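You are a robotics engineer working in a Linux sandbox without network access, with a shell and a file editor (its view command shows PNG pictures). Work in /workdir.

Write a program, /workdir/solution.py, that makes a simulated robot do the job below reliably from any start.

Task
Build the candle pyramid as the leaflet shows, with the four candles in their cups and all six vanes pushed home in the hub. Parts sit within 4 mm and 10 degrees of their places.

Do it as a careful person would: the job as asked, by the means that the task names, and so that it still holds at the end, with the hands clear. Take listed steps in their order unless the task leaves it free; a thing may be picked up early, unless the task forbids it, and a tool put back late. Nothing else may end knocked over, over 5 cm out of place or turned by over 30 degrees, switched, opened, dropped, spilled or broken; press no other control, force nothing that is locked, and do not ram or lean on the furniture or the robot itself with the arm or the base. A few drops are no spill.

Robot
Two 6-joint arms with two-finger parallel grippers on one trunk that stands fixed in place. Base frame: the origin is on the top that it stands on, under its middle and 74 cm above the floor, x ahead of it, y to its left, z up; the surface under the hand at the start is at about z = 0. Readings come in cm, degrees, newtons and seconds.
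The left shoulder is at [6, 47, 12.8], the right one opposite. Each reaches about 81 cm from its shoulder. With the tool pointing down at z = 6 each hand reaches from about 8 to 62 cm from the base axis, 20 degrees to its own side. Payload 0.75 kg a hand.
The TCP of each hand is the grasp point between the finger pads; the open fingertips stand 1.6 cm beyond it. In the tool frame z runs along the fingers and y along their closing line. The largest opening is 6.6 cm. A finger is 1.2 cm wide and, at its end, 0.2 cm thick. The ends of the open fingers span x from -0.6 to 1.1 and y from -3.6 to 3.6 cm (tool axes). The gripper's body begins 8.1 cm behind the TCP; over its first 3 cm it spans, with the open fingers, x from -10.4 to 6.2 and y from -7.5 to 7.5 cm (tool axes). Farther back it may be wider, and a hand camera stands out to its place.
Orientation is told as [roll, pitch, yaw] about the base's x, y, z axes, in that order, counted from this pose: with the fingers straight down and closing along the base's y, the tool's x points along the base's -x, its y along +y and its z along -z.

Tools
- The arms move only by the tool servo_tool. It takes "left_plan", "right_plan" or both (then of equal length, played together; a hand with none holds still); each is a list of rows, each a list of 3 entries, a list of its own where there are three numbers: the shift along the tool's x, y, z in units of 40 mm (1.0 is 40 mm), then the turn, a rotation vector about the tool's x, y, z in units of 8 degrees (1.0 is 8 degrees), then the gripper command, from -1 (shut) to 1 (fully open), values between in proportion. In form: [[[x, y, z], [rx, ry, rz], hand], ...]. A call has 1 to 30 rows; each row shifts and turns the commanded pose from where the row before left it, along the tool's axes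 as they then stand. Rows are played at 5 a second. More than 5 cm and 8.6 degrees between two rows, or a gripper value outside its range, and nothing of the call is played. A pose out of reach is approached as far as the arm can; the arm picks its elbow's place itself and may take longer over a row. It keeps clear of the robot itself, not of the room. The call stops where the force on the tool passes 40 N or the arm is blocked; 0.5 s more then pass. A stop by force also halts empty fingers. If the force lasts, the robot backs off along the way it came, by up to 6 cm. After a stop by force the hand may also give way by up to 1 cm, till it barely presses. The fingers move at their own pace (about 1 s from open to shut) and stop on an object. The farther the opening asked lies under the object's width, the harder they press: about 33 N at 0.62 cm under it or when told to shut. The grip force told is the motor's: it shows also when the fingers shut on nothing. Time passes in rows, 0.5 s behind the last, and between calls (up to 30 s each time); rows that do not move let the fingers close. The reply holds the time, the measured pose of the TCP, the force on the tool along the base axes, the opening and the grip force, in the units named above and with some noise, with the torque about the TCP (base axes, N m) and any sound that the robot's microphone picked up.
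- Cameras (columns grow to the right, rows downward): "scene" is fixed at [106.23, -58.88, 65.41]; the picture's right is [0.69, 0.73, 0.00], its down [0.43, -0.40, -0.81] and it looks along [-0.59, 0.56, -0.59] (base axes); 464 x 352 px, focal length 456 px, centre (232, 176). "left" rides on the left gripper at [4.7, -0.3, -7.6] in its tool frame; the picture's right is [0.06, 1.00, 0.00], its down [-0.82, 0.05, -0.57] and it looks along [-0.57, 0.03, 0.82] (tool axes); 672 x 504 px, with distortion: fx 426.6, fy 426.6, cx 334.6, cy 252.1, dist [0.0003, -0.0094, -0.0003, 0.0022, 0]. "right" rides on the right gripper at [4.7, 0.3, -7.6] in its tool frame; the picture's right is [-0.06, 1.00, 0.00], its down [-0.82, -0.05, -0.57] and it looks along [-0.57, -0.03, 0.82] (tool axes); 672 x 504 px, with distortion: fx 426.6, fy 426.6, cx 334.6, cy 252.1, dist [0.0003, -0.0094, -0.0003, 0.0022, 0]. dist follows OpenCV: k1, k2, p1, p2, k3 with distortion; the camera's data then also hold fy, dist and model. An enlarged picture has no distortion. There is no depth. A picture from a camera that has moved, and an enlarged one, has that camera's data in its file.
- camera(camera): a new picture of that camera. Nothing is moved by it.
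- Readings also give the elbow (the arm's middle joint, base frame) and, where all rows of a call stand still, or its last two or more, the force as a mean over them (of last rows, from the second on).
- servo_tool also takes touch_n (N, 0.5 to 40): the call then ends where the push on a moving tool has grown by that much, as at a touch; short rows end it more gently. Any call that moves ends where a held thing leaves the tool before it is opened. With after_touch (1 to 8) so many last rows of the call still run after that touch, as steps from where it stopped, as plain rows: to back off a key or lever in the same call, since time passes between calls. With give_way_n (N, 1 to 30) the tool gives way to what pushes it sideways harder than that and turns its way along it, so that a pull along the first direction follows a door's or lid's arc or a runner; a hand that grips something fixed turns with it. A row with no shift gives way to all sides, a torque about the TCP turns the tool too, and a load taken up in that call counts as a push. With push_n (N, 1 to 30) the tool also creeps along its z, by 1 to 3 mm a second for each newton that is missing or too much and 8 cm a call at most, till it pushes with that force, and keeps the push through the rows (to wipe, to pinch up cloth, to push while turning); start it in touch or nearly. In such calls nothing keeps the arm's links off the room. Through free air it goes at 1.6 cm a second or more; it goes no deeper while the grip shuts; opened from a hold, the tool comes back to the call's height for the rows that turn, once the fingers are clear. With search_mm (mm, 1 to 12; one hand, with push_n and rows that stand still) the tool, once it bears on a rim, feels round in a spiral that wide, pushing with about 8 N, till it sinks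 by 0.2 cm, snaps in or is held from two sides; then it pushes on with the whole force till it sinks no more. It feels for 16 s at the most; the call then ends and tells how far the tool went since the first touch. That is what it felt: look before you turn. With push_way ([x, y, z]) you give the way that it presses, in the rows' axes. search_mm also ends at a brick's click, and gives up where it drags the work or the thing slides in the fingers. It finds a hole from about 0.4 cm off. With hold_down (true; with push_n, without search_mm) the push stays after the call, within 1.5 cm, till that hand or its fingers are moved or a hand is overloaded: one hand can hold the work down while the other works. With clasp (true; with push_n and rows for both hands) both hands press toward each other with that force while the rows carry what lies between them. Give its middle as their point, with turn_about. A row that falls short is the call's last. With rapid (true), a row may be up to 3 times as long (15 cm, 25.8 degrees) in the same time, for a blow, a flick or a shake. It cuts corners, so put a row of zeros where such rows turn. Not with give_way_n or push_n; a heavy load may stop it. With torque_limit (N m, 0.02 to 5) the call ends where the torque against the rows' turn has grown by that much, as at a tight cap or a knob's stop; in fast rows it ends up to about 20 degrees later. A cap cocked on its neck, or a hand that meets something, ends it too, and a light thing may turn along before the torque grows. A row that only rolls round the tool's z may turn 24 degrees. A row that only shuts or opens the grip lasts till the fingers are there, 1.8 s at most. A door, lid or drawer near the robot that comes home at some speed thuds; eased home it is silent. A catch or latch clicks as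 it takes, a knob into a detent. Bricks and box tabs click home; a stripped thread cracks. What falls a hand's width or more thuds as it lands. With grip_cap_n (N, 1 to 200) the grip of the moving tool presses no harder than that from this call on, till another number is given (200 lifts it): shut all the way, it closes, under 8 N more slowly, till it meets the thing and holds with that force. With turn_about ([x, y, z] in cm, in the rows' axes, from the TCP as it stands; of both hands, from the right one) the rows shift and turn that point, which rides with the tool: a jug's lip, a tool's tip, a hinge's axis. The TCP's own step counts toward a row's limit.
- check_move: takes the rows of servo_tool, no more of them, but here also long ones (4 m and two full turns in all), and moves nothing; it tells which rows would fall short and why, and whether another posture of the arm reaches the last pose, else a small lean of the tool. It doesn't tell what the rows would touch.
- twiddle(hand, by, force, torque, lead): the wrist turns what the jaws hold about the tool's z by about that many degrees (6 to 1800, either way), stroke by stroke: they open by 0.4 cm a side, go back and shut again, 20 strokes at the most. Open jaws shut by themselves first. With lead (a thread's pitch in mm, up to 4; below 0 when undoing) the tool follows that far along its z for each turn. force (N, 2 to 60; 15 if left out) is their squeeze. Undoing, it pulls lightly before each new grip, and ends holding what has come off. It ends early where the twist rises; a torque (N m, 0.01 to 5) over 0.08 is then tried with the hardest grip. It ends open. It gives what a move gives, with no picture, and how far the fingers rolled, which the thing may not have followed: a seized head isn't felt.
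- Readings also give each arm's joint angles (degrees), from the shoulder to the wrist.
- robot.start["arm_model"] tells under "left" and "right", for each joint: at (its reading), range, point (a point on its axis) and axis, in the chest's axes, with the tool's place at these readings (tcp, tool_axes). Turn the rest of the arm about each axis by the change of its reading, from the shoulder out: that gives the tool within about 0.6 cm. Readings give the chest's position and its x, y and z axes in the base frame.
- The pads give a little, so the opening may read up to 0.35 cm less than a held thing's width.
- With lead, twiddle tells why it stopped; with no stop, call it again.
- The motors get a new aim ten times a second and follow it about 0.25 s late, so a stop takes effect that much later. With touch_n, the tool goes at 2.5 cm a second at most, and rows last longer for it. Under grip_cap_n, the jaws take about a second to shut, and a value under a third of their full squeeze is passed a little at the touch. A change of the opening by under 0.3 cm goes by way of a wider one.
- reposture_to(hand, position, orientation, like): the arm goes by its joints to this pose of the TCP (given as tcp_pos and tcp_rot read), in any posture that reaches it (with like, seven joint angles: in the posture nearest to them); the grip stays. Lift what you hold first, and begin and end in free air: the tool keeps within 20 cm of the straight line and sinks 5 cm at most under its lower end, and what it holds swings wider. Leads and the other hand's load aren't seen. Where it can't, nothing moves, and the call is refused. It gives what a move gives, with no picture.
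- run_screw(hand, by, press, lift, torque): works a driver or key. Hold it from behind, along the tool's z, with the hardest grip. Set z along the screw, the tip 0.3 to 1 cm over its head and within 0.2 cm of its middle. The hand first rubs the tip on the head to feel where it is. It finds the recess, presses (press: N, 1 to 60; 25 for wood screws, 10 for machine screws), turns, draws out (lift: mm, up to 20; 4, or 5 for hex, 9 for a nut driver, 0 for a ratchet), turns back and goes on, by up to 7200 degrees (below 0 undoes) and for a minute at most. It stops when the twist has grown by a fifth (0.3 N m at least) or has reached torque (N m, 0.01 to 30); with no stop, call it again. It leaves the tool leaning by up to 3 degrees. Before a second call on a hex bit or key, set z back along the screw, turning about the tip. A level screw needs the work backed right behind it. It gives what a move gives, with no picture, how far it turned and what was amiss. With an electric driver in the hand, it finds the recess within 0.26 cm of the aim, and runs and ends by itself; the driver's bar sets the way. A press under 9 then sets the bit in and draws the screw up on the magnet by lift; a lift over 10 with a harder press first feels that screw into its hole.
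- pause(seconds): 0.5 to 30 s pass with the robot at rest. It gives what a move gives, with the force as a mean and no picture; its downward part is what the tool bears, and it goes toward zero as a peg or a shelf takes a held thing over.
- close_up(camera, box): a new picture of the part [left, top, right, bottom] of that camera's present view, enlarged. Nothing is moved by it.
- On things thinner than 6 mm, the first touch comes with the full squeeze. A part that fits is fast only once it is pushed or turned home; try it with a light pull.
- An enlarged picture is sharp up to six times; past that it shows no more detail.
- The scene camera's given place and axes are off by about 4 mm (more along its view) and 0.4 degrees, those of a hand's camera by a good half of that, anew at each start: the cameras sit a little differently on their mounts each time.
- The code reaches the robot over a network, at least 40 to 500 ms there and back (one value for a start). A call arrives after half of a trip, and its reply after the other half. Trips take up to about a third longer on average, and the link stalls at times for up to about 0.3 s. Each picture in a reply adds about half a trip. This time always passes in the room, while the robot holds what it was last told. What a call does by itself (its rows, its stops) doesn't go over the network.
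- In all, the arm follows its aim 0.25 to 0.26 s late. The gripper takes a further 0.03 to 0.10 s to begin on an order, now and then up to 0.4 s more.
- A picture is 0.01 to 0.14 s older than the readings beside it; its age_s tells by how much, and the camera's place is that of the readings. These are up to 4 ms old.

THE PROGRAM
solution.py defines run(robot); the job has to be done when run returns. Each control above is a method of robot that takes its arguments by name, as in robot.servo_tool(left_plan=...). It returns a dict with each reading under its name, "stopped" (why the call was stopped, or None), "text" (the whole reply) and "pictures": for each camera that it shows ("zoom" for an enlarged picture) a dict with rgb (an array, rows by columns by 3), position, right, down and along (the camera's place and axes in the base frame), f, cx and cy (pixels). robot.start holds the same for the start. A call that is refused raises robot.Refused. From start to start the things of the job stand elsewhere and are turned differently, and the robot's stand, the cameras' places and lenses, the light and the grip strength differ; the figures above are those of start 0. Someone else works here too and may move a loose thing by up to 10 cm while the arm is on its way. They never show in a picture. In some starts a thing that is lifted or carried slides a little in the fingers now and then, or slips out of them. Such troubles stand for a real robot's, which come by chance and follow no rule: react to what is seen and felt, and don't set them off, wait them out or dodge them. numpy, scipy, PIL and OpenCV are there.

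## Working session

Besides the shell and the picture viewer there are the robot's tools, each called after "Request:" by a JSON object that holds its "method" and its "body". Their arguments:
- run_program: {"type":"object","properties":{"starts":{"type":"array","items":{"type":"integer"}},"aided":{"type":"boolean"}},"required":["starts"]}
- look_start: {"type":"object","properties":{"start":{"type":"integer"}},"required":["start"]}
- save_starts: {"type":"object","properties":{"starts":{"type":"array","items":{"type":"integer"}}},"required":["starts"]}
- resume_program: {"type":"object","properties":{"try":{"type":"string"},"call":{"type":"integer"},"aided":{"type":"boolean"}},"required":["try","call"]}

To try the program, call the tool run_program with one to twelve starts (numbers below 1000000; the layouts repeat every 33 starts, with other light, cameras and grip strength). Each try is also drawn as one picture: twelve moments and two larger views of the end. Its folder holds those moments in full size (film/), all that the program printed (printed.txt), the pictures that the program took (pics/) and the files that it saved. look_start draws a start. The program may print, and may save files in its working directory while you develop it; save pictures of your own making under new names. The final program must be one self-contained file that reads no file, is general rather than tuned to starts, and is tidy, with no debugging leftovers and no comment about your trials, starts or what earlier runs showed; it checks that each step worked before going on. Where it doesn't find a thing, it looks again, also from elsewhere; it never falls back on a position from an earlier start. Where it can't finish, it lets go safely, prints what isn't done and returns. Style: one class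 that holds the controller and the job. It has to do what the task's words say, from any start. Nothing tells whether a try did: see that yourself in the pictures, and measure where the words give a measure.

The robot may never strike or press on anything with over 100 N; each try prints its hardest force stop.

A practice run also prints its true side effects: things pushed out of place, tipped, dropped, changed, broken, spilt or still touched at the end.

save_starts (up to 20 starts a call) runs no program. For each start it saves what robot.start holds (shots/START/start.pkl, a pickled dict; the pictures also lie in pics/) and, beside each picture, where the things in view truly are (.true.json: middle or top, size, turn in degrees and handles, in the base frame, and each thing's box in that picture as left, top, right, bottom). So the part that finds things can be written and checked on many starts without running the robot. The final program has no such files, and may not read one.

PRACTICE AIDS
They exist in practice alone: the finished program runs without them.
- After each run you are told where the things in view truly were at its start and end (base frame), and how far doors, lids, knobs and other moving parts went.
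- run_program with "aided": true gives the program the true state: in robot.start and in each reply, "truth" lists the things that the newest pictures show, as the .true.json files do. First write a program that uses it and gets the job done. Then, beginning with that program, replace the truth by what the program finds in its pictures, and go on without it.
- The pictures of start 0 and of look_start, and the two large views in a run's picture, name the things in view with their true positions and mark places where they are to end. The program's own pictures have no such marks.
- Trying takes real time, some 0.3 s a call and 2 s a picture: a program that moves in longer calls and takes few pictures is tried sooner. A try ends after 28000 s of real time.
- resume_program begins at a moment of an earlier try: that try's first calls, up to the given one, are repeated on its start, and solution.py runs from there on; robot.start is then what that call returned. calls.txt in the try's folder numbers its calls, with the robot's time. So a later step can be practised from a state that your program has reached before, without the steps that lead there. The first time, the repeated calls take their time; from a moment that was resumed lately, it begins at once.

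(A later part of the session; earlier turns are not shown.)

```bash
cd /workdir; cat src/a_parts.py
```

```text
# ---------------------------------------------------------------- the things of the job

BOARD_TOP, TABLE_EDGE, FOOT_TOP, FOOT_RADIUS = 1.4, 20., 1.6, 8.3
WORK_PLACE = np.array([(x, y, z) for x in (-26, 23) for y in (-50, 50) for z in (0, 8)])
POST_X, CUP_XY, POST_LENGTH, SHAFT_LENGTH, TENON = 6.2, 4.667, 13.7, 17., 1.3
HUB_HEIGHT, HUB_BORE = 16.2, 2.4
CUPS = [(x * CUP_XY, y * CUP_XY) for x in (-1, 1) for y in (-1, 1)]
HOLDERS = [(-11.15, y) for y in (-36.1, -31.3, -26.5, -21.7)]
SOCKETS = [spin(EZ, 60 * k) @ shift(2.8, 0, 3.6) @ spin(EY, -8) @ spin(EX, 30) for k in range(6)]
WIDEST = 6.6
GRIP_FORCE = {'candle': 14}
FINGER = (-.11, .85, .02, .14, 1.72), (-2.3, 2, .67, 2.67, -4)  # its x and y from..to, at its tip's z and its root's
KNUCKLE = (-2.8, 2.8), (.75, 2.7), (-6.9, -4)
PALM = [((-2.7, 3.2), (-7.5, 7.5), (-9.8, -6.9)), ((-3.3, 1.9), (-2.2, 2.2), (-14.5, -9.8)),
        ((-2.8, 2.8), (-3, 3), (-23, -14.5)), ((3.2, 6.3), (-1.2, 1.2), (-9.2, -7.1)),
        ((-10.6, -5.6), (-2.2, 2.2), (-12.3, -7.7)), ((-7, -3.3), (-1.5, 1.5), (-14.5, -11.5))]


def tube(radius, heights, mouth, hole, material, at=None):
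    """An upright tube with a chamfered mouth."""
    low, high = heights
    return lathe([(radius, low), (radius, high), (mouth, high), (hole, high + hole - mouth), (hole, low)],
                 material, at, caps=(True, False))


def foot_fittings():
    solids = [tube(.89, (0, 2.6), .56, .45, BRASS)]
    solids += [tube(1.1, (FOOT_TOP, 3), .63, .52, PALE, shift(x)) for x in (-POST_X, POST_X)]
    for x, y in CUPS:
        solids += [tube(1.05, (1.65, 3), .85, .75, BRASS, shift(x, y)), rim(1.5, 1.65, shift(x, y))]
    return solids


def foot_model():
    return shape([lathe([(8.68, .2), (8.68, .5), (FOOT_RADIUS, FOOT_TOP)], DARK, sides=64)] + foot_fittings())


def turntable_model():
    tiers = [(1.02, 2), (.6, 2.73)], [(.8, 2.73), (.5, 3.44)], [(.61, 3.44), (.18, 4.8)]
    return shape([lathe([(4, 0), (4, 1)], PALE, sides=48), lathe([(4, 1), (4, 1.4)], WHITE, sides=48),
                  tube(.89, (1.4, 4.4), .65, .45, RED)]
                 + [lathe(tier, GREEN, shift(x)) for x in (-2.8, 2.8) for tier in tiers])


def post_model():
    half = [(.48, 3.06), (.78, 4.7), (.56, 6.21)]
    turned = half + [(.85, POST_LENGTH / 2)] + [(r, POST_LENGTH - z) for r, z in half[::-1]]
    solids = [lathe(turned, PALE, creases=False, caps=(False, False))]
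    for end in (np.eye(4), shift(z=POST_LENGTH) @ spin(EX, 180)):
        solids += [lathe([(.4, 0), (.5, .1), (.5, TENON)], PALE, end, creases=False),
                   block((-.79, .79), (-.79, .79), (TENON, 3.06), RED, end, bevel=.07)]
    return shape(solids)


def yoke_model():
    holes = [rim(r, 1.2, face @ shift(x)) for x, r in ((-POST_X, .55), (0, .44), (POST_X, .55))
             for face in (np.eye(4), shift(z=1.2) @ spin(EX, 180))]
    return shape([block((-7.8, 7.8), (-1.2, 1.2), (0, 1.2), DARK)] + holes)


def shaft_model():
    return shape([lathe([(.34, 0), (.4, .06), (.4, SHAFT_LENGTH - .06), (.34, SHAFT_LENGTH)], BRASS, creases=False)])


def candle_model():
    return shape([lathe([(.66, 0), (.69, .1), (.69, 5.53), (.46, 5.8)], WAX)])


def hub_model():
    solids = [lathe([(1.04, 0), (1.04, 2.5)], BRASS), lathe([(1.4, 2.5), (1.4, 3.7), (.75, 4)], PALE),
              lathe([(.78, 4), (.52, 4.35), (.8, 5.22), (.17, 6)], RED, creases=False)]
    for socket in SOCKETS:
        mouth = loft([rectangle(-.43 - k, .43 + k, -.63 - k, .63 + k, z) for k, z in ((.05, 0), (0, 0), (0, -.1))],
                     UNSEEN, socket @ spin(EY, 90), caps=(False, False))
        mouth.edges, mouth.sharp = mouth.edges[:4], np.ones(4, bool)
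        solids += [block((-1.7, 0), (-.78, .78), (-.58, .58), PALE, socket), mouth]
    return shape(solids)


def vane_model():
    side = [(1.6, -.6), (4, -1.5), (7, -1.5), (7.48, -1.3), (7.68, -.82)]
    outline = side + [(x, -y) for x, y in side[::-1]]
    blade = loft([[(x, y, z) for x, y in outline] for z in (-.1, .1)], PALE)
    blade.boxes = [block((x, 7.68), (-y, y), (-.1, .1), PALE).boxes[0] for x, y in ((1.6, .8), (2.3, 1.1), (3, 1.5))]
    tenon, collar = block((-TENON, 0), (-.5, .5), (-.3, .3), PALE), block((0, 1.6), (-.7, .7), (-.7, .7), RED, bevel=.085)
    return shape([tenon, collar, blade])


def board_model():
    """The board with its candle holders and the shaft's cradles; the origin is on the table under its middle."""
    solids = [block((-16.5, 16.5), (-41, 41), (0, BOARD_TOP), BOARD)]
    solids[0].slices = []  # it hides next to nothing, and so cannot hide a part that is guessed too low
    solids += [tube(1.17, (BOARD_TOP, 2.35), .82, .78, PALE, shift(*at)) for at in HOLDERS]
    solids += [block((-5.45, -2.85), (y - .5, y + .5), (BOARD_TOP, 2.6), PALE) for y in (-33.3, -20.9)]
    return shape(solids)


def stand_model():
    """The leaflet's stand; the origin is under the middle of its lower edge."""
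    return shape([block((-.3, 0), (-20.95, 20.95), (0, 29.8), WHITE, shift(z=1.1) @ spin(EY, -30))])


def finger_solids(gap):
    return [loft([rectangle(x0, x1, *sorted((side * (y0 + gap / 2), side * (y1 + gap / 2))), z)
                  for x0, x1, y0, y1, z in FINGER[::-1]], BLACK, creases=False, caps=(False, True)) for side in (-1, 1)]


@lru_cache(8)
def fingers_model(gap):
    return shape(finger_solids(gap), dots=100)


@lru_cache(32)
def gripper_model(gap):
    """Fingers, knuckles and palm, with the cameras on both sides of it."""
    knuckles = [(KNUCKLE[0], sorted(side * np.add(KNUCKLE[1], gap / 2)), KNUCKLE[2]) for side in (-1, 1)]
    return shape(finger_solids(gap) + [block(*box, BLACK) for box in knuckles + PALM], dots=1)


FITTINGS_MODEL = shape(foot_fittings(), dots=1)
TABLE_MODEL = shape([block((-90, TABLE_EDGE + 3), (-90, 90), (-10, 0), PALE)], dots=1)  # in the board's axes
UPPER_ARM_MODEL = shape([block((-3, 3), (-4.5, 4.5), (-4, UPPER_ARM + 3), BLACK)], dots=1)
FOREARM_MODEL = shape([block((-3.2, 3.2), (-3.2, 3.2), (-FOREARM - 3, 2), BLACK)], dots=1)
UPPER_ARM_POINTS = np.array([*product([0], [0], range(15, 28, 3)), *product((0, ELBOW_OFFSET), (-2, 2), [UPPER_ARM])])
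FOREARM_POINTS, LINK_RADIUS = np.linspace(-FOREARM, 0, 11)[:, None] * EZ, 4.8


def skin(corners, spacing):
    """Points all over the hull of eight corners, which are given as a 2 x 2 x 2 x 3 array."""
    counts = [int(norm(np.diff(corners, axis=axis), axis=-1).max() / spacing) + 2 for axis in range(3)]
    weights = [np.linspace((1, 0), (0, 1), count) for count in counts]
    points = np.einsum('ai,bj,ck,ijkx->abcx', *weights, corners)
    outer = np.ones(counts, bool)
    outer[1:-1, 1:-1, 1:-1] = False
    return points[outer]


def box_skin(xs, ys, zs, spacing):
    return skin(np.stack(np.meshgrid(xs, ys, zs, indexing='ij'), -1), spacing)


def finger_skin(near, far, spacing):
    """Points on the finger at positive y, between two distances from its tip."""
    tip, root = np.array(FINGER)
    sections = [tip + (root - tip) * distance / (tip[4] - root[4]) for distance in (near, far)]
    return skin(np.array([[[(s[i], s[2 + j], s[4]) for s in sections] for j in (0, 1)] for i in (0, 1)]), spacing)


# Points that stand for the gripper when it is checked against other things, and the room that each of them wants.
FINGER_POINTS = np.concatenate([finger_skin(0, 2.2, .6), finger_skin(2.9, 5.7, 1.2), box_skin(*KNUCKLE, 1.9)])
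PALM_POINTS = np.concatenate([box_skin(*box, 2.3) for box in PALM])
HAND_ROOM = np.r_[np.tile(np.interp(FINGER_POINTS[:, 2], (-4, 0), (.25, .06)), 2), np.full(len(PALM_POINTS), .4)]


def inner_balls(xs, ys, zs):
    """A few balls (middle, radius) inside a box, grown by the room that the palm wants."""
    radius = min(high - low for low, high in (xs, ys, zs)) / 2
    steps = [np.linspace(low + radius, high - radius, int((high - low) / radius / 2 + .7)) for low, high in (xs, ys, zs)]
    return np.stack(np.meshgrid(*steps, radius + .35), -1).reshape(-1, 4)


HAND_BALLS = np.concatenate([inner_balls(*box) for box in PALM] + [[(x, 0, 1.72, -.05) for x in FINGER[0][:2]]])


def outline_points(model):
    return np.concatenate([model.corners[::len(model.corners) // 60 + 1], model.dots[::3]])


def hand_points(gap):
    finger = FINGER_POINTS + (0, gap / 2, 0)
    return np.concatenate([finger, finger * (1, -1, 1), PALM_POINTS])


def kind(name, count, model, marks, rests, period):
    """A kind of part: how to spot it (marks: a material, its place and its size), how it usually lies, and what turn
    about the vertical brings it onto itself then."""
    marks = [Record(material=material, place=np.array(place, float), size=size) for material, place, size in marks]
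    return Record(name=name, count=count, model=model, marks=marks, rests=rests, period=period)


UPRIGHT, LYING = np.eye(3), turn(EY, 90)
FOOT = kind('foot', 1, foot_model(), [(DARK, (0, 0, 1.6), 13)], [UPRIGHT], 180)
TURNTABLE = kind('turntable', 1, turntable_model(), [(RED, (0, 0, 3.2), 1.9), (WHITE, (0, 0, 1), 5)], [UPRIGHT], 180)
POST = kind('post', 2, post_model(), [(RED, (0, 0, 2.2), 1.8)], [LYING], 360)
YOKE = kind('yoke', 1, yoke_model(), [(DARK, (0, 0, .6), 2.4)], [turn(EX, a) for a in (0, 30, -30, 90)], 180)
SHAFT = kind('shaft', 1, shaft_model(), [(BRASS, (0, 0, SHAFT_LENGTH / 2), 1.2)], [LYING], 180)
CANDLE = kind('candle', 4, candle_model(), [(WAX, (0, 0, 3.4), 2.2)], [UPRIGHT], 1)
HUB = kind('hub', 1, hub_model(), [(RED, (0, 0, 5), 1.5), (BRASS, (0, 0, 1.2), 2)], [UPRIGHT], 60)
VANE = kind('vane', 6, vane_model(), [(RED, (.8, 0, 0), 1.6)], [UPRIGHT], 360)
KINDS = FOOT, TURNTABLE, POST, YOKE, SHAFT, CANDLE, HUB, VANE

# Where the board holds parts ready, in its axes.
STORES = {'post': [shift(x, -24.75, BOARD_TOP + .8) @ spin(EX, 90) for x in (1.85, 6.85)],
          'shaft': [shift(-4.15, -18.6, 2.6) @ spin(EX, 90)],
          'candle': [shift(x, y, BOARD_TOP) for x, y in HOLDERS]}


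def can_lie(model, R):
    """Whether a thing that is turned so is near enough to lying flat or standing upright."""
    offsets = model.middle - model.corners
    stands = abs(R[2, 2]) > .97 and model.radius < 9 * np.ptp(offsets[:, 0]) / 4
    return stands or (offsets @ R[2, :3]).max() < 1.6 * offsets.max(0).min() + 1.7


def stable_turns(model):
    """The ways in which a thing may come to rest on level ground: its middle lies lower than if it were tipped."""
    z, angles = np.linspace(-.9995, .9995, 2000), np.arange(2000) * np.pi * (3 - np.sqrt(5))
    ups = np.c_[np.sqrt(1 - z * z) * np.cos(angles), np.sqrt(1 - z * z) * np.sin(angles), z]
    heights = ((model.middle - model.corners) @ ups.T).max(0)
    return [tilt(up, EZ) for up, height in zip(ups, heights) if height <= heights[ups @ up > .95].min()]


def resting_poses(model, point, eye, ray, R, ground_under):
    """Poses (board's axes) at which a thing that is turned by R lies on the ground, with a point of it on a ray."""
    poses, point, lowest = [], R @ point, model.corners[(model.corners @ R[2]).argmin()]
    for level in (BOARD_TOP, 0, BOARD_TOP + FOOT_TOP):
        T = pose(R, eye + ray * (level + point[2] - lowest @ R[2] - eye[2]) / ray[2] - point)
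        middle = carry(T, model.middle)
        feet = [middle + (1.2, 1.2, 0), middle - (1.2, 1.2, 0)] + [carry(T, lowest)] * int(abs(R[2]).max() < .99)
        if middle[0] < TABLE_EDGE + 3 and level in ground_under(np.array(feet)):
            poses.append(T)
    return poses


def at_height(T, eye, height):
    """A pose moved along the line of sight to a height."""
    return pose(T[:3, :3], eye + (T[:3, 3] - eye) * (height - eye[2]) / (T[2, 3] - eye[2]))


def grounded(model, T, eye, ground_under):
    """The place along the line of sight at which a thing with this pose (board's axes) rests on what is under it."""
    points, ray = carry(T, np.concatenate([model.corners[::3], model.dots])), unit(T[:3, 3] - eye)
    moves = np.arange(-3, 3, .1)[:, None] * ray
    sunk = (ground_under(points + moves[:, None]) - points[:, 2] - moves[:, 2:] > .1).mean(1) > .01
    return T[:3, 3] + moves[np.argmax(sunk) - 1 if sunk.any() and not sunk[0] else len(moves) // 2]


def lying(model, R):
    """The pose of a thing that is turned by R and rests on the board's middle."""
    return pose(R, (0, 0, BOARD_TOP + ((model.middle - model.corners) @ R[2]).max()) - R @ model.middle)


def grip_rows(middle, width, face=np.eye(3), cost=0., angles=range(0, 360, 10), flips=(0, 180), depths=(1.5, 1., .52)):
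    """Grips that shut along face's y and reach past middle by a depth, as rows for grip_table."""
    return [(pose(face, middle) @ spin(EY, angle) @ spin(EZ, flip) @ shift(.09 * depth - .37, 0, depth - 1.72),
             (*middle, 1), width, width + 2 * room, cost + dear + tight, False)
            for angle in angles for flip in flips for depth, dear in zip(depths, (0, .15, .5))
            for room, tight in ((.55, 0), (.25, .7))]


def grip_table(seating, others=()):
    """Grips that are firm enough to seat a part, and others that only serve to move it. Each has the tool's pose and
    the gripped point in the part's axes, the width there, the opening before, a cost, and whether it hooks into a hole."""
    columns = map(np.array, zip(*chain(*seating, *others)))
    grips = Record(**dict(zip(('poses', 'middles', 'widths', 'gaps', 'costs', 'hooks'), columns)), least=1)
    grips.seats = np.arange(len(grips.poses)) < sum(map(len, seating))
    return grips


def hand_for(station, k, grips, grip):
    """The hand's pose for a grip of a part at a station's k-th pose, or for many such pairs."""
    hands = station.skewed[k] @ grips.poses[grip]
    hands[..., 3:] += (station.poses[k] - station.skewed[k]) @ grips.middles[grip, :, None]
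    return hands


def opening_for(station, k, grips, grip):
    skew = np.radians(abs(station.skews[k]))
    finger = .3 if grips.hooks[grip] else 1.8
    return grips.gaps[grip] + grips.widths[grip] * (1 / np.cos(skew) - 1) + finger * np.tan(skew)


def round_grips(height, width, cost=0.):
    return [grip_rows((0, 0, height), width, turn(EZ, angle), cost) for angle in range(0, 180, 10)]


def spins(step):
    return np.array([spin(EZ, angle) for angle in range(0, 360, step)])


def end_for_end(length, turns):
    return np.concatenate([turns, turns @ shift(z=length) @ spin(EX, 180)])


def yoke_grips():
    """Across its width or its thickness; or between an end and the hole there, with a finger's corner in the hole."""
    def rows(x, face, width, flips):
        return grip_rows((x, 0, .6), width, turn(EX, face), abs(x) / 4, range(180, 270, 5), flips, (.6, .12, -.25))

    def hook(side, pitch):
        corner = 7.3, side * np.interp(pitch, (25, 50), (.3, 0)), np.interp(pitch, (25, 50), (.68, .58))
        tool = pose(aim(90 * side, pitch), corner) @ shift(-.85, 0, -1.72)
        return tool, (POST_X, 0, 1.2, 1), 1.05, 1.9, 3.5 + max(40 - pitch, pitch - 50, 0) / 8, True

    return grip_table([rows(x, 0, 2.4, (0, 180)) for x in (-2, 0, 2)],
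                      [rows(x, face, width, (180,)) for x in (0, 3, 5, 6.5) for face, width in ((0, 2.4), (90, 1.2))]
                      + [[hook(side, pitch) for side in (-1, 1) for pitch in range(24, 66, 2)]])


def vane_grips():
    """On the collar: short of the hub's mouth and, where the fingers lie low over the blade, short of its neck."""
    def rows(slope, face=0):
        tip = np.interp(slope, (40, 90, 140), (.52, .85, .7)), 0, np.interp(abs(slope - 90), (0, 30, 50), (-.45, -.2, 0))
        return grip_rows(turn(EX, face) @ tip, 1.4, turn(EX, face), max(55 - slope, 0) / 30, [270 - slope], depths=(0,))
    return grip_table([rows(slope) for slope in range(35, 101, 5)],
                      [rows(slope) for slope in range(105, 141, 5)] + [rows(slope, 90) for slope in range(40, 141, 10)])


FINE = range(0, 360, 5)
FOOT.grips = grip_table([grip_rows((POST_X, 0, 2.7), 2.2, turn(EZ, angle), 0, range(180, 240, 5), (180,), (.5, .2))
                         for angle in range(0, 360, 10)])
TURNTABLE.grips = grip_table(round_grips(3.4, 1.78))
POST.grips = grip_table([grip_rows((0, 0, POST_LENGTH - 2.2), 1.58, angles=FINE)])
YOKE.grips = yoke_grips()
SHAFT.grips = grip_table([grip_rows((0, 0, SHAFT_LENGTH - 1.1), .8, cost=cost, angles=FINE, depths=depths)
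                          for cost, depths in ((0, (1.5, 1., .52)), (2, (.25, .05, -.12)))])
CANDLE.grips = grip_table([grip_rows((0, 0, z), 1.38, cost=cost, angles=range(180, 280, 5), depths=depths)
                           for z, cost, depths in ((4.4, 0, (1.5, .8)), (5.1, .3, (1.5, .8)), (4.4, 3, (.3, .1)))],
                          [grip_rows((0, 0, 3), 1.38, cost=3, angles=range(240, 330, 10), flips=(180,), depths=(.3, .1))])
HUB.grips = grip_table(round_grips(5.15, 1.55) + round_grips(1.2, 2.08, .3))
VANE.grips = vane_grips()

# The turns that bring a part onto itself, which spare the tables above their copies.
TURNTABLE.alike = HUB.alike = np.eye(4)[None]
FOOT.alike, VANE.alike = spins(180), np.array([np.eye(4), spin(EX, 180)])
POST.alike, SHAFT.alike = end_for_end(POST_LENGTH, spins(90)), end_for_end(SHAFT_LENGTH, spins(10))
YOKE.alike, CANDLE.alike = end_for_end(1.2, spins(180)), spins(6)
```

```bash
cd /workdir; ls runs | tail -30; grep -l "gripped yoke [0-9.]* 1.05" runs/*/log.txt | while read f; do echo "== $f"; grep -B8 "gripped yoke [0-9.-]* 1.05" $f | grep -E "home_in|gripped|moved"; done | tail -150
```

```text
037_start228
037_start72
037_start77
037_start82
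037_start84
037_start88
038_start300
038_start301
038_start302
038_start303
038_start304
038_start305
038_start306
038_start307
038_start308
038_start309
038_start310
038_start311
039_start199
039_start213
039_start217
039_start221
039_start222
039_start223
039_start224
039_start225
039_start226
039_start229
039_start230
039_start261
== runs/034_start76/log.txt
[24 67s] moved [ 0.12 -0.   -0.1 ] [-0.1  -0.1  -0.08]
[25 71s]   home_in [ 0.17  0.09 -0.03]
[26 73s]   home_in [0.14 0.26 0.05]
[28 76s]   home_in [0.03 0.07 0.08]
[29 77s] gripped yoke 0.02 1.05 19.7 0
[67 156s] moved [ 0.02 -0.    0.03] [ 0.31 -1.61 -0.09]
[68 159s]   home_in [-0.21 -0.05 -0.22]
[70 162s]   home_in [-0.08  0.03 -0.11]
[71 164s]   home_in [0.05 0.03 0.26]
[73 167s]   home_in [-0.   -0.1   0.14]
[74 168s] gripped yoke 0.92 1.05 25.1 0
== runs/035_start137/log.txt
[25 65s] moved [-0.03 -0.02  0.04] [0.2  1.28 0.1 ]
[26 67s]   home_in [-0.03  0.04 -0.06]
[27 69s]   home_in [ 0.01 -0.03 -0.02]
[28 70s] gripped yoke 0.0 1.05 22.9 0
[75 151s] moved [ 0.28 -0.07  0.12] [ 0.17 -2.05 -0.6 ]
[78 156s]   home_in [-0.05 -0.02 -0.05]
[79 159s]   home_in [0.02 0.   0.14]
[80 160s] gripped yoke 0.9 1.05 32.9 0
== runs/035_start156/log.txt
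[27 77s] moved [-0.02  0.02  0.06] [ 0.2  -0.33 -0.13]
[30 84s]   home_in [ 0.06 -0.1  -0.01]
[31 86s]   home_in [ 0.07 -0.28  0.63]
[33 88s]   home_in [ 0.08 -0.15  0.63]
[35 90s]   home_in [ 0.11 -0.08  0.63]
[37 92s]   home_in [ 0.23 -0.06  0.62]
[38 94s] gripped yoke 0.02 1.05 15.6 0
[61 146s] moved [ 0.01 -0.03  0.02] [-0.54  0.75  0.09]
[62 149s]   home_in [-0.17  0.07 -0.39]
[64 152s]   home_in [-0.02 -0.12 -0.17]
[65 154s]   home_in [ 0.1  -0.25  0.6 ]
[67 156s]   home_in [ 0.12 -0.07  0.59]
[69 158s]   home_in [ 0.25 -0.15  0.6 ]
[71 161s]   home_in [ 0.08 -0.06  0.6 ]
[72 162s] gripped yoke 0.0 1.05 15.3 0
[94 207s] moved [-0.   -0.06  0.02] [-0.32  0.49  0.15]
[95 210s]   home_in [-0.02  0.   -0.44]
[97 212s]   home_in [-0.01  0.12 -0.21]
[98 214s]   home_in [ 0.09 -0.22  0.66]
[100 217s]   home_in [ 0.02 -0.03  0.62]
[102 219s]   home_in [0.06 0.01 0.29]
[104 222s]   home_in [0.13 0.02 0.13]
[105 223s] gripped yoke 0.93 1.05 20.3 0
== runs/035_start160/log.txt
[65 224s] moved [ 0.02 -0.01  0.09] [-0.48 -0.9  -0.01]
[66 227s]   home_in [-0.03  0.06  0.06]
[67 229s]   home_in [0.03 0.07 0.2 ]
[69 231s]   home_in [ 0.07 -0.02  0.34]
[71 233s]   home_in [0.14 0.04 0.41]
[73 235s]   home_in [0.09 0.1  0.29]
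[74 236s] gripped yoke 0.89 1.05 33.3 0
== runs/036_start152/log.txt
[168 361s] moved [-0.13  0.06  0.15] [ 0.97 -0.49  1.12]
[169 364s]   home_in [-0.09  0.04 -0.09]
[170 366s]   home_in [-0.02 -0.13  0.14]
[171 368s] gripped yoke 0.92 1.05 21.8 -10
== runs/036_start195/log.txt
[24 69s] moved [ 0.16  0.07 -0.16] [-0.3   0.8   0.16]
[25 72s]   home_in [-0.05  0.07 -0.11]
[26 74s]   home_in [-0.04  0.02  0.05]
[27 75s] gripped yoke 0.02 1.05 18.9 -10
[51 120s] moved [-0.08  0.05  0.42] [0.66 1.69 0.61]
[54 127s]   home_in [ 0.11 -0.06  0.2 ]
[55 130s]   home_in [-0.1   0.04  0.14]
[56 131s] gripped yoke 0.89 1.05 24.3 0
== runs/036_start70/log.txt
[23 61s] moved [-0.01  0.04  0.06] [ 0.06 -0.21 -0.28]
[24 62s]   home_in [-0.06 -0.01 -0.07]
[25 65s]   home_in [0.14 0.11 0.17]
[27 66s]   home_in [0.04 0.05 0.12]
[28 68s] gripped yoke 0.88 1.05 32.7 0
== runs/037_start109/log.txt
[24 40s] moved [ 0.08 -0.06 -0.03] [ 0.01 -0.15 -0.22]
[25 42s]   home_in [ 0.1   0.11 -0.03]
[26 44s]   home_in [0.05 0.06 0.16]
[27 45s] gripped yoke 0.9 1.05 33.2 0
== runs/037_start170/log.txt
[24 44s] moved [ 0.19 -0.08 -0.05] [-0.58  1.59 -0.27]
[25 46s]   home_in [-0.04  0.11 -0.15]
[26 49s]   home_in [-0.07 -0.09 -0.05]
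[27 50s] gripped yoke 0.9 1.05 33.1 0
[62 96s] moved [-0.1   0.19  0.25] [0.58 0.81 0.44]
[65 101s]   home_in [-0.04 -0.09  0.05]
[66 104s]   home_in [ 0.03 -0.14  0.25]
[68 106s]   home_in [-0.1  -0.07  0.2 ]
[70 108s]   home_in [ 0.06 -0.02  0.2 ]
[72 110s]   home_in [ 0.01 -0.04  0.2 ]
[73 111s] gripped yoke 0.91 1.05 32.8 0
== runs/037_start189/log.txt
[23 43s] moved [-0.02 -0.03  0.02] [0.06 0.19 0.05]
[24 45s]   home_in [-0.17 -0.07 -0.17]
[25 48s]   home_in [ 0.02 -0.19  0.58]
[27 50s]   home_in [-0.02 -0.02  0.57]
[29 52s]   home_in [ 0.13 -0.06  0.58]
[31 54s]   home_in [ 0.3  -0.1   0.57]
[32 55s] gripped yoke 0.0 1.05 24.2 0
[52 91s] moved [-0.03  0.02  0.  ] [ 0.07  0.1  -0.07]
[53 93s]   home_in [-0.02  0.02 -0.43]
[55 96s]   home_in [-0.19  0.06 -0.18]
[56 98s]   home_in [ 0.1  -0.21  0.21]
[58 100s]   home_in [-0.05  0.    0.1 ]
[59 101s] gripped yoke 0.89 1.05 31.3 0
== runs/037_start228/log.txt
[24 43s] moved [ 0.15  0.05 -0.18] [-0.68  1.64 -0.23]
[25 45s]   home_in [-0.04 -0.06 -0.08]
[26 47s]   home_in [-0.06 -0.07  0.01]
[27 48s] gripped yoke 0.0 1.05 20.2 -10
[59 97s] moved [0.03 0.12 0.15] [0.39 0.58 0.35]
[62 102s]   home_in [-0.03 -0.05 -0.03]
[63 105s]   home_in [ 0.04 -0.14  0.27]
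[65 107s]   home_in [-0.07 -0.13  0.14]
[67 109s]   home_in [ 0.1  -0.17  0.29]
[69 110s]   home_in [ 0.05 -0.14  0.27]
[70 112s] gripped yoke 0.9 1.05 25.7 0
== runs/039_start222/log.txt
[25 54s] moved [-0.   -0.05  0.01] [-0.08  0.35 -0.1 ]
[26 57s]   home_in [-0.04 -0.08 -0.08]
[27 60s]   home_in [ 0.13 -0.27  0.58]
[29 62s]   home_in [ 0.07 -0.18  0.56]
[31 65s]   home_in [ 0.09 -0.11  0.56]
[33 67s]   home_in [ 0.06 -0.1   0.54]
[34 68s] gripped yoke 0.02 1.05 24.0 0
[55 114s] moved [0.02 0.06 0.04] [ 0.    0.26 -0.28]
[56 117s]   home_in [-0.15 -0.07 -0.4 ]
[58 120s]   home_in [-0.03 -0.05 -0.13]
[59 122s]   home_in [ 0.07 -0.13  0.59]
[61 125s]   home_in [ 0.17 -0.14  0.57]
[63 127s]   home_in [ 0.19 -0.06  0.55]
[65 130s]   home_in [ 0.14 -0.02  0.57]
[66 131s] gripped yoke 0.0 1.05 25.8 0
[86 170s] moved [-0.03  0.03 -0.04] [-0.09  0.25 -0.2 ]
[87 173s]   home_in [-0.21  0.08 -0.48]
[89 175s]   home_in [-0.2   0.14 -0.23]
[90 178s]   home_in [ 0.18 -0.21  0.6 ]
[92 180s]   home_in [ 0.15 -0.06  0.57]
[94 183s]   home_in [ 0.2  -0.12  0.57]
[96 185s]   home_in [ 0.28 -0.1   0.56]
[97 187s] gripped yoke 0.0 1.05 25.7 0
== runs/039_start261/log.txt
[24 44s] moved [ 0.18 -0.09 -0.09] [0.01 0.36 0.12]
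[25 46s]   home_in [-0.05 -0.01  0.03]
[26 49s]   home_in [-0.03  0.08 -0.02]
[27 50s] gripped yoke 0.03 1.05 26.1 -18
[72 116s] moved [-0.08  0.03 -0.03] [ 0.01 -0.11  0.18]
[73 118s]   home_in [-0.07  0.07 -0.08]
[74 120s]   home_in [ 0.04 -0.14  0.22]
[76 122s]   home_in [ 0.07 -0.08  0.08]
[77 123s] gripped yoke 0.89 1.05 33.0 0
```

```bash
cd /workdir; cat src/f_plan.py; grep -n "def aim" -A8 src/a_geom.py src/a_kin.py
```

```text
    # ------------------------------------------------------------ planning

    def postures(self, arm, T):
        """The joint readings at which the hand truly has this pose, or each of these."""
        return joint_angles(arm.shoulder, inverse(arm.base.local) @ T @ inverse(arm.hand.local)) - arm.offsets

    def hand_pose(self, arm, q):
        return arm.base.local @ tool_pose(arm.shoulder, q + arm.offsets) @ arm.hand.local

    def obstacles(self, without=(), extra=()):
        """The boxes round the table and all that is known, but for some bodies or arms."""
        return boxes([(TABLE_MODEL, self.place(self.board)), *self.solids(without), *extra])

    def spaces(self, arm, q, gap, bounds, farther=.6):
        """How far from the boxes the hand's points are in a posture. The links' space counts as the palm's, less
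        what the elbow would sink if the arm had to stretch a little farther."""
        frames = [arm.base.local @ T for T in joint_frames(arm.shoulder, q + arm.offsets)]
        points, fingers = carry(frames[-1] @ arm.hand.local, hand_points(gap)), 2 * len(FINGER_POINTS)
        spaces = np.r_[distances(bounds, points[:fingers], 3), distances(bounds, points[fingers:], 3.5)]
        links = distances(bounds, np.r_[carry(frames[1], UPPER_ARM_POINTS), carry(frames[3], FOREARM_POINTS)], 11)
        links[:len(UPPER_ARM_POINTS)] -= farther / 2 / np.tan(np.radians(max(q[2] - 11, 12) / 2))
        spaces[-1] = min(spaces[-1], links.min() - LINK_RADIUS)
        return spaces

    def clearance(self, arm, q, gap, bounds, load=None):
        """The least room to spare round an arm in a posture; load gives points of a thing in its hand."""
        room = (self.spaces(arm, q, gap, bounds) - HAND_ROOM).min()
        return room if load is None else min(room, distances(bounds, carry(self.hand_pose(arm, q), load), 3).min())

    def route(self, arm, goal):
        """A few postures that lead to the goal on straight lines in the joints, clear of everything and, away
        from both ends, above whatever may lie on the board. None if there are none."""
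        bounds, gap = self.obstacles([arm, arm.held]), max(arm.gap, arm.opening)
        load = arm.held and carry(arm.held.local, outline_points(arm.held.model))
        lows = np.concatenate([hand_points(gap)[::7], load if arm.held else np.zeros((1, 3))])
        hands = [self.hand_pose(arm, q) for q in (arm.q, goal)]
        ends = [carry(hand, lows) for hand in hands]
        rooms = [self.clearance(arm, q, gap, bounds, load) for q in (arm.q, goal)]

        def allowed(q, care):
            points = carry(self.hand_pose(arm, q), lows)
            aways = [norm((points - end)[:, :2], axis=1).max() for end in ends]
            height = min(9.5, *(end[:, 2].min() - .5 + .45 * care * max(away - 3, 0) for end, away in zip(ends, aways)))
            room = min(1.8 * care, *(min(r - .1, .7 * care * r) + .15 * care * away for r, away in zip(rooms, aways)))
            return points[:, 2].min() > height and self.clearance(arm, q, gap, bounds, load) > room

        def free(a, b, care):
            count = int(travel(b - a) / 2) + 1
            return all(allowed(a + (b - a) * k / count, care) for k in sorted(range(1, count + 1), key=lambda k: k % 5))

        seeds = [arm.q, goal, (arm.q + goal) / 2]
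        raised = [shift(z=up) @ hand @ shift(z=-back) for hand in hands for up, back in ((5, 0), (11, 0), (3, 6))]
        nodes = seeds[:2] + [np.clip(q + lift, JOINT_LOW, JOINT_HIGH) for q in seeds for lift in LIFTS]
        nodes += [q for q in self.postures(arm, np.array(raised)) if np.isfinite(strain(q))]
        for care in (1, 1, .7, .45):
            queue, paths = [(0., 0., 0, 0)], {}
            while queue:
                _, length, node, before = heapq.heappop(queue)
                if node in paths or (node and not free(nodes[before], nodes[node], care)):
                    continue
                paths[node] = paths.get(before, []) + [nodes[node]]
                if node == 1:
                    return paths[1][1:]
                for k, q in enumerate(nodes):
                    longer = length + travel(q - nodes[node]) + 6
                    heapq.heappush(queue, (longer + travel(goal - q), longer, k, node))
            LOG('route is hard', arm.name, care, np.array(rooms), len(paths))
            strays = self.random.normal((0, -12, 10, 0, 5, 0), (10, 12, 15, 15, 15, 20), (6, 3, 6))
            nodes += list(np.clip(seeds + strays, JOINT_LOW, JOINT_HIGH).reshape(-1, 6))
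        return None

    def station(self, body, parent, places, ways, costs=0., without=(), extra=(), skews=(0,)):
        """Where a part may be taken or left: its possible poses in a parent's axes, with their costs and the
        ways (base frame) along which it leaves or arrives. Fingers that come at a skew turn it as they shut."""
        places, skews = np.repeat(places, len(skews), 0), np.tile(skews, len(places))
        poses = self.place(parent) @ places
        return Record(body=body, places=places, poses=poses, seats=None, options={},
                      skews=skews, skewed=np.array([spin(EZ, skew) for skew in skews]) @ poses,
                      ways=np.broadcast_to(ways, (len(places), 3)), costs=np.zeros(len(places)) + costs,
                      bounds=self.obstacles([body, *self.arms, *without], extra))

    def lying_at(self, body, parent, places, extra=(), skewed=False):
        """The station at which a loose part is picked up. The long yoke may always be gripped at a skew."""
        skews = SKEWS if skewed or body.kind is YOKE else (0,)
        station = self.station(body, parent, places, (0, 0, 3), extra=extra, skews=skews)
        middle = carry(self.relative(parent, self.board) @ places[0], body.model.middle)
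        station.costs = np.abs(station.skews) / (8 if self.ground_under(middle) else 4)
        return station

    def roughly_clear(self, hands, bounds):
        """Which of many hand poses are worth a closer check."""
        clear = np.ones(len(hands), bool)
        for *middle, radius in HAND_BALLS[::-1]:
            points = hands[clear, :3, :3] @ middle + hands[clear, :3, 3]
            clear[clear] = distances(bounds, points, radius + .1) > radius if len(points) else False
        return clear

    def options(self, arm, station, grips):
        """The costs of having the hand at each grip of a part at each pose of a station, room aside."""
        if (arm, id(grips)) not in station.options:
            costs = np.full((len(station.poses), len(grips.poses)), np.inf, np.float32)
            for ks, gs in np.array_split(np.indices(costs.shape).reshape(2, -1), costs.size // 40000 + 1, 1):
                hands = hand_for(station, ks, grips, gs)
                wrists = hands[:, :3] @ (0, 0, -HAND_LENGTH, 1)
                keep = (norm(wrists - arm.shoulder, axis=1) < 62) & (wrists[:, 2] > 4)
                keep &= ~grips.hooks[gs] | (station.poses[ks, 2, 2] > .7)
                keep[keep] = np.isfinite(strain(self.postures(arm, hands[keep])))
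                keep[keep] = self.roughly_clear(hands[keep], station.bounds)
                ks, gs, hands = ks[keep], gs[keep], hands[keep]
                stops = hands, hands @ shift(z=-BACK_OFF), hands.copy()
                stops[2][:, :3, 3] += station.ways[ks]
                postures = np.array([self.postures(arm, T) for T in stops])
                strains, smooth = strain(postures), np.abs(postures - postures[0]).max((0, 2), initial=0) < 65
                failed = sum(norm((hands - T) * (2, 2, 2, 1), axis=(1, 2)) < 1.2 for T in station.body.shunned)
                cost = (strains.max(0) + strains[0]) / 2 + 1.5 * failed + station.costs[ks]
                costs[ks, gs] = np.where(smooth, cost, np.inf)
            station.options[arm, id(grips)] = Record(costs=costs, checked=set(), grips=grips)
        return station.options[arm, id(grips)]

    def cramp(self, arm, station, k, grips, grip):
        """The cost of what little room a hand has that comes to a part at one pose of a station and goes its way."""
        hand, gap = hand_for(station, k, grips, grip), opening_for(station, k, grips, grip)
        own, way, ease = boxes([(station.body.model, station.poses[k])]), station.ways[k], np.inf
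        for back in (0, 1.2, 2.6, BACK_OFF):
            T = hand @ shift(z=-back)
            if grips.least and not grips.hooks[grip]:
                ease = min(ease, 2 * (distances(own, carry(T, hand_points(gap)), 2) / HAND_ROOM).min())
            if ease < grips.least:
                return np.inf
            ease = min(ease, (self.spaces(arm, self.postures(arm, T), gap, station.bounds) / HAND_ROOM).min())
        for part in np.linspace(1, 0, int(norm(way) / 2) + 2, endpoint=False):
            if ease < grips.least:
                return np.inf
            q = self.postures(arm, shift(*way * part) @ hand)
            ease = min(ease, (self.spaces(arm, q, grips.widths[grip], station.bounds) / HAND_ROOM).min())
        if station.skews[k]:
            points = carry(hand @ inverse(grips.poses[grip]), outline_points(station.body.model))
            points[:, 2] = np.maximum(points[:, 2], BOARD_TOP + .6)
            ease = min(ease, distances(station.bounds, points).min() * 8)
        return 4 * max(1 - ease / 4.5, 0) ** 2 if ease >= grips.least else np.inf

    def easiest(self, arm, station, grips, grip, limit):
        """The cheapest of a station's poses for a grip, with its cost; the room is checked only as far as needed."""
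        options = self.options(arm, station, grips)
        costs = options.costs[:, grip]
        while True:
            k = costs.argmin()
            if costs[k] >= limit or (k, grip) in options.checked:
                return k, float(costs[k])
            costs[k] += self.cramp(arm, station, k, grips, grip)
            options.checked.add((k, grip))

    def plan_carry(self, start, goal, limit):
        """The best way for one hand to bring a part from one station to another, if one costs less than limit."""
        grips, plan = start.body.kind.grips, None
        for arm in self.arms:
            takes = self.options(arm, start, grips).costs.min(0) + grips.costs
            if takes.min() >= limit:
                continue
            puts = self.options(arm, goal, grips).costs.min(0) + np.where(grips.seats | (not goal.seats), 0, np.inf)
            for grip in np.argsort(takes + puts):
                if takes[grip] + puts[grip] >= limit:
                    break
                i, take = self.easiest(arm, start, grips, grip, limit - puts[grip] - grips.costs[grip])
                take += grips.costs[grip]
                if take + puts[grip] < limit:
                    k, put = self.easiest(arm, goal, grips, grip, limit - take)
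                    if take + put < limit:
                        limit = take + put
                        plan = Record(arm=arm, start=start, first=i, goal=goal, last=k, grip=grip, cost=limit)
        return plan

    def rests(self, body, extra=(), as_it_lies=False):
        """Stations on the board where a part can be put down for the time being, those for both hands first.

        It is to lie as such parts usually do, or also as it does now. The yoke may be left to fall flat."""
        sort, board, found, given = body.kind, self.place(self.board), [], []
        bounds = boxes([(other.model, self.relative(other, self.board)) for other in self.parts + [self.stand]
                        if other.known and other is not body])
        period = sort.period if sort is VANE else min(sort.period, 180)
        turns = [turn(EZ, yaw) @ sort.rests[0] for yaw in range(0, period, 30)]
        if as_it_lies and (body.local @ sort.alike)[:, 2, :3].dot(sort.rests[0][2]).max() < .9:
            turns += [turn(EZ, yaw) @ body.local[:3, :3] for yaw in range(0, 360, 30)]
        for way, R in enumerate(turns):
            outline = carry(lying(sort.model, R), outline_points(sort.model))
            for x, y in product(np.arange(-14, 13, 1.5), np.arange(-16, 37, 1.5)):
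                points = outline + (x, y, 0)
                room = distances(bounds, points).min()
                if room > .8 and (np.abs(points[:, :2] - (0, 11)) < (15.5, 28)).all():
                    far = max(norm(carry(board, (x, y, 0)) - arm.shoulder) for arm in self.arms)
                    found.append((max(far - 66, 0) + 1.5 * (5 - room) + 4 * max(1.8 - room, 0), way, x, y))
        leans = (0, 50, -50) if sort is YOKE else (0,)
        for _, way, x, y in sorted(found):
            if all(way != other or norm((x - a, y - b)) > 2.5 for other, a, b in given):
                given.append((way, x, y))
                places = [shift(x, y) @ lying(sort.model, turns[way] @ turn(EX, lean)) @ sort.alike for lean in leans]
                costs = np.repeat(np.abs(leans) / 8, len(sort.alike))
                rest = self.station(body, self.board, np.concatenate(places), (0, 0, 3), costs, extra=extra)
                rest.settled = self.lying_at(body, self.board, places[0], extra) if sort is YOKE else rest
                yield rest

    def plan_relay(self, start, rests, goals, limit):
        """The move that brings a part to a rest with a better grip for some goal, if both moves cost less than limit."""
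        plan = None
        for count, rest in enumerate(rests):
            if limit < 1.5 or count > np.interp(limit, (3, 5, 10, 22, 25), (4, 25, 120, 160, 500)):
                break
            first = self.plan_carry(start, rest, limit)
            for goal in goals if first else ():
                second = self.plan_carry(rest.settled, goal, min(limit - first.cost, AWKWARD - 1))
                if second:
                    plan, plan.then, limit = first, second, first.cost + second.cost - .3
        return plan

    def plan_detour(self, body, goal, extra=()):
        """The first of up to three moves that bring a part to a goal from wherever and however it lies."""
        start = self.source(body, skewed=True)
        onward = (rest for rest in islice(self.rests(body, extra), 200) if self.plan_carry(rest.settled, goal, 10.))
        return self.plan_relay(start, self.rests(body, extra, True), [goal, *islice(onward, 10)], 25.)
src/a_geom.py:108:def aim(azimuth, pitch):
src/a_geom.py-109-    """Tool axes for fingers that point to this azimuth, this far below level, with the camera below them."""
src/a_geom.py-110-    return turn(EZ, azimuth) @ turn(EY, 90 + pitch)
src/a_geom.py-111-
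src/a_geom.py-112-
src/a_geom.py-113-# ---------------------------------------------------------------- solids
src/a_geom.py-114-
src/a_geom.py-115-PALE, RED, BRASS, WAX, DARK, WHITE, GREEN, BLACK, BOARD = range(9)
src/a_geom.py-116-UNSEEN = -1
```

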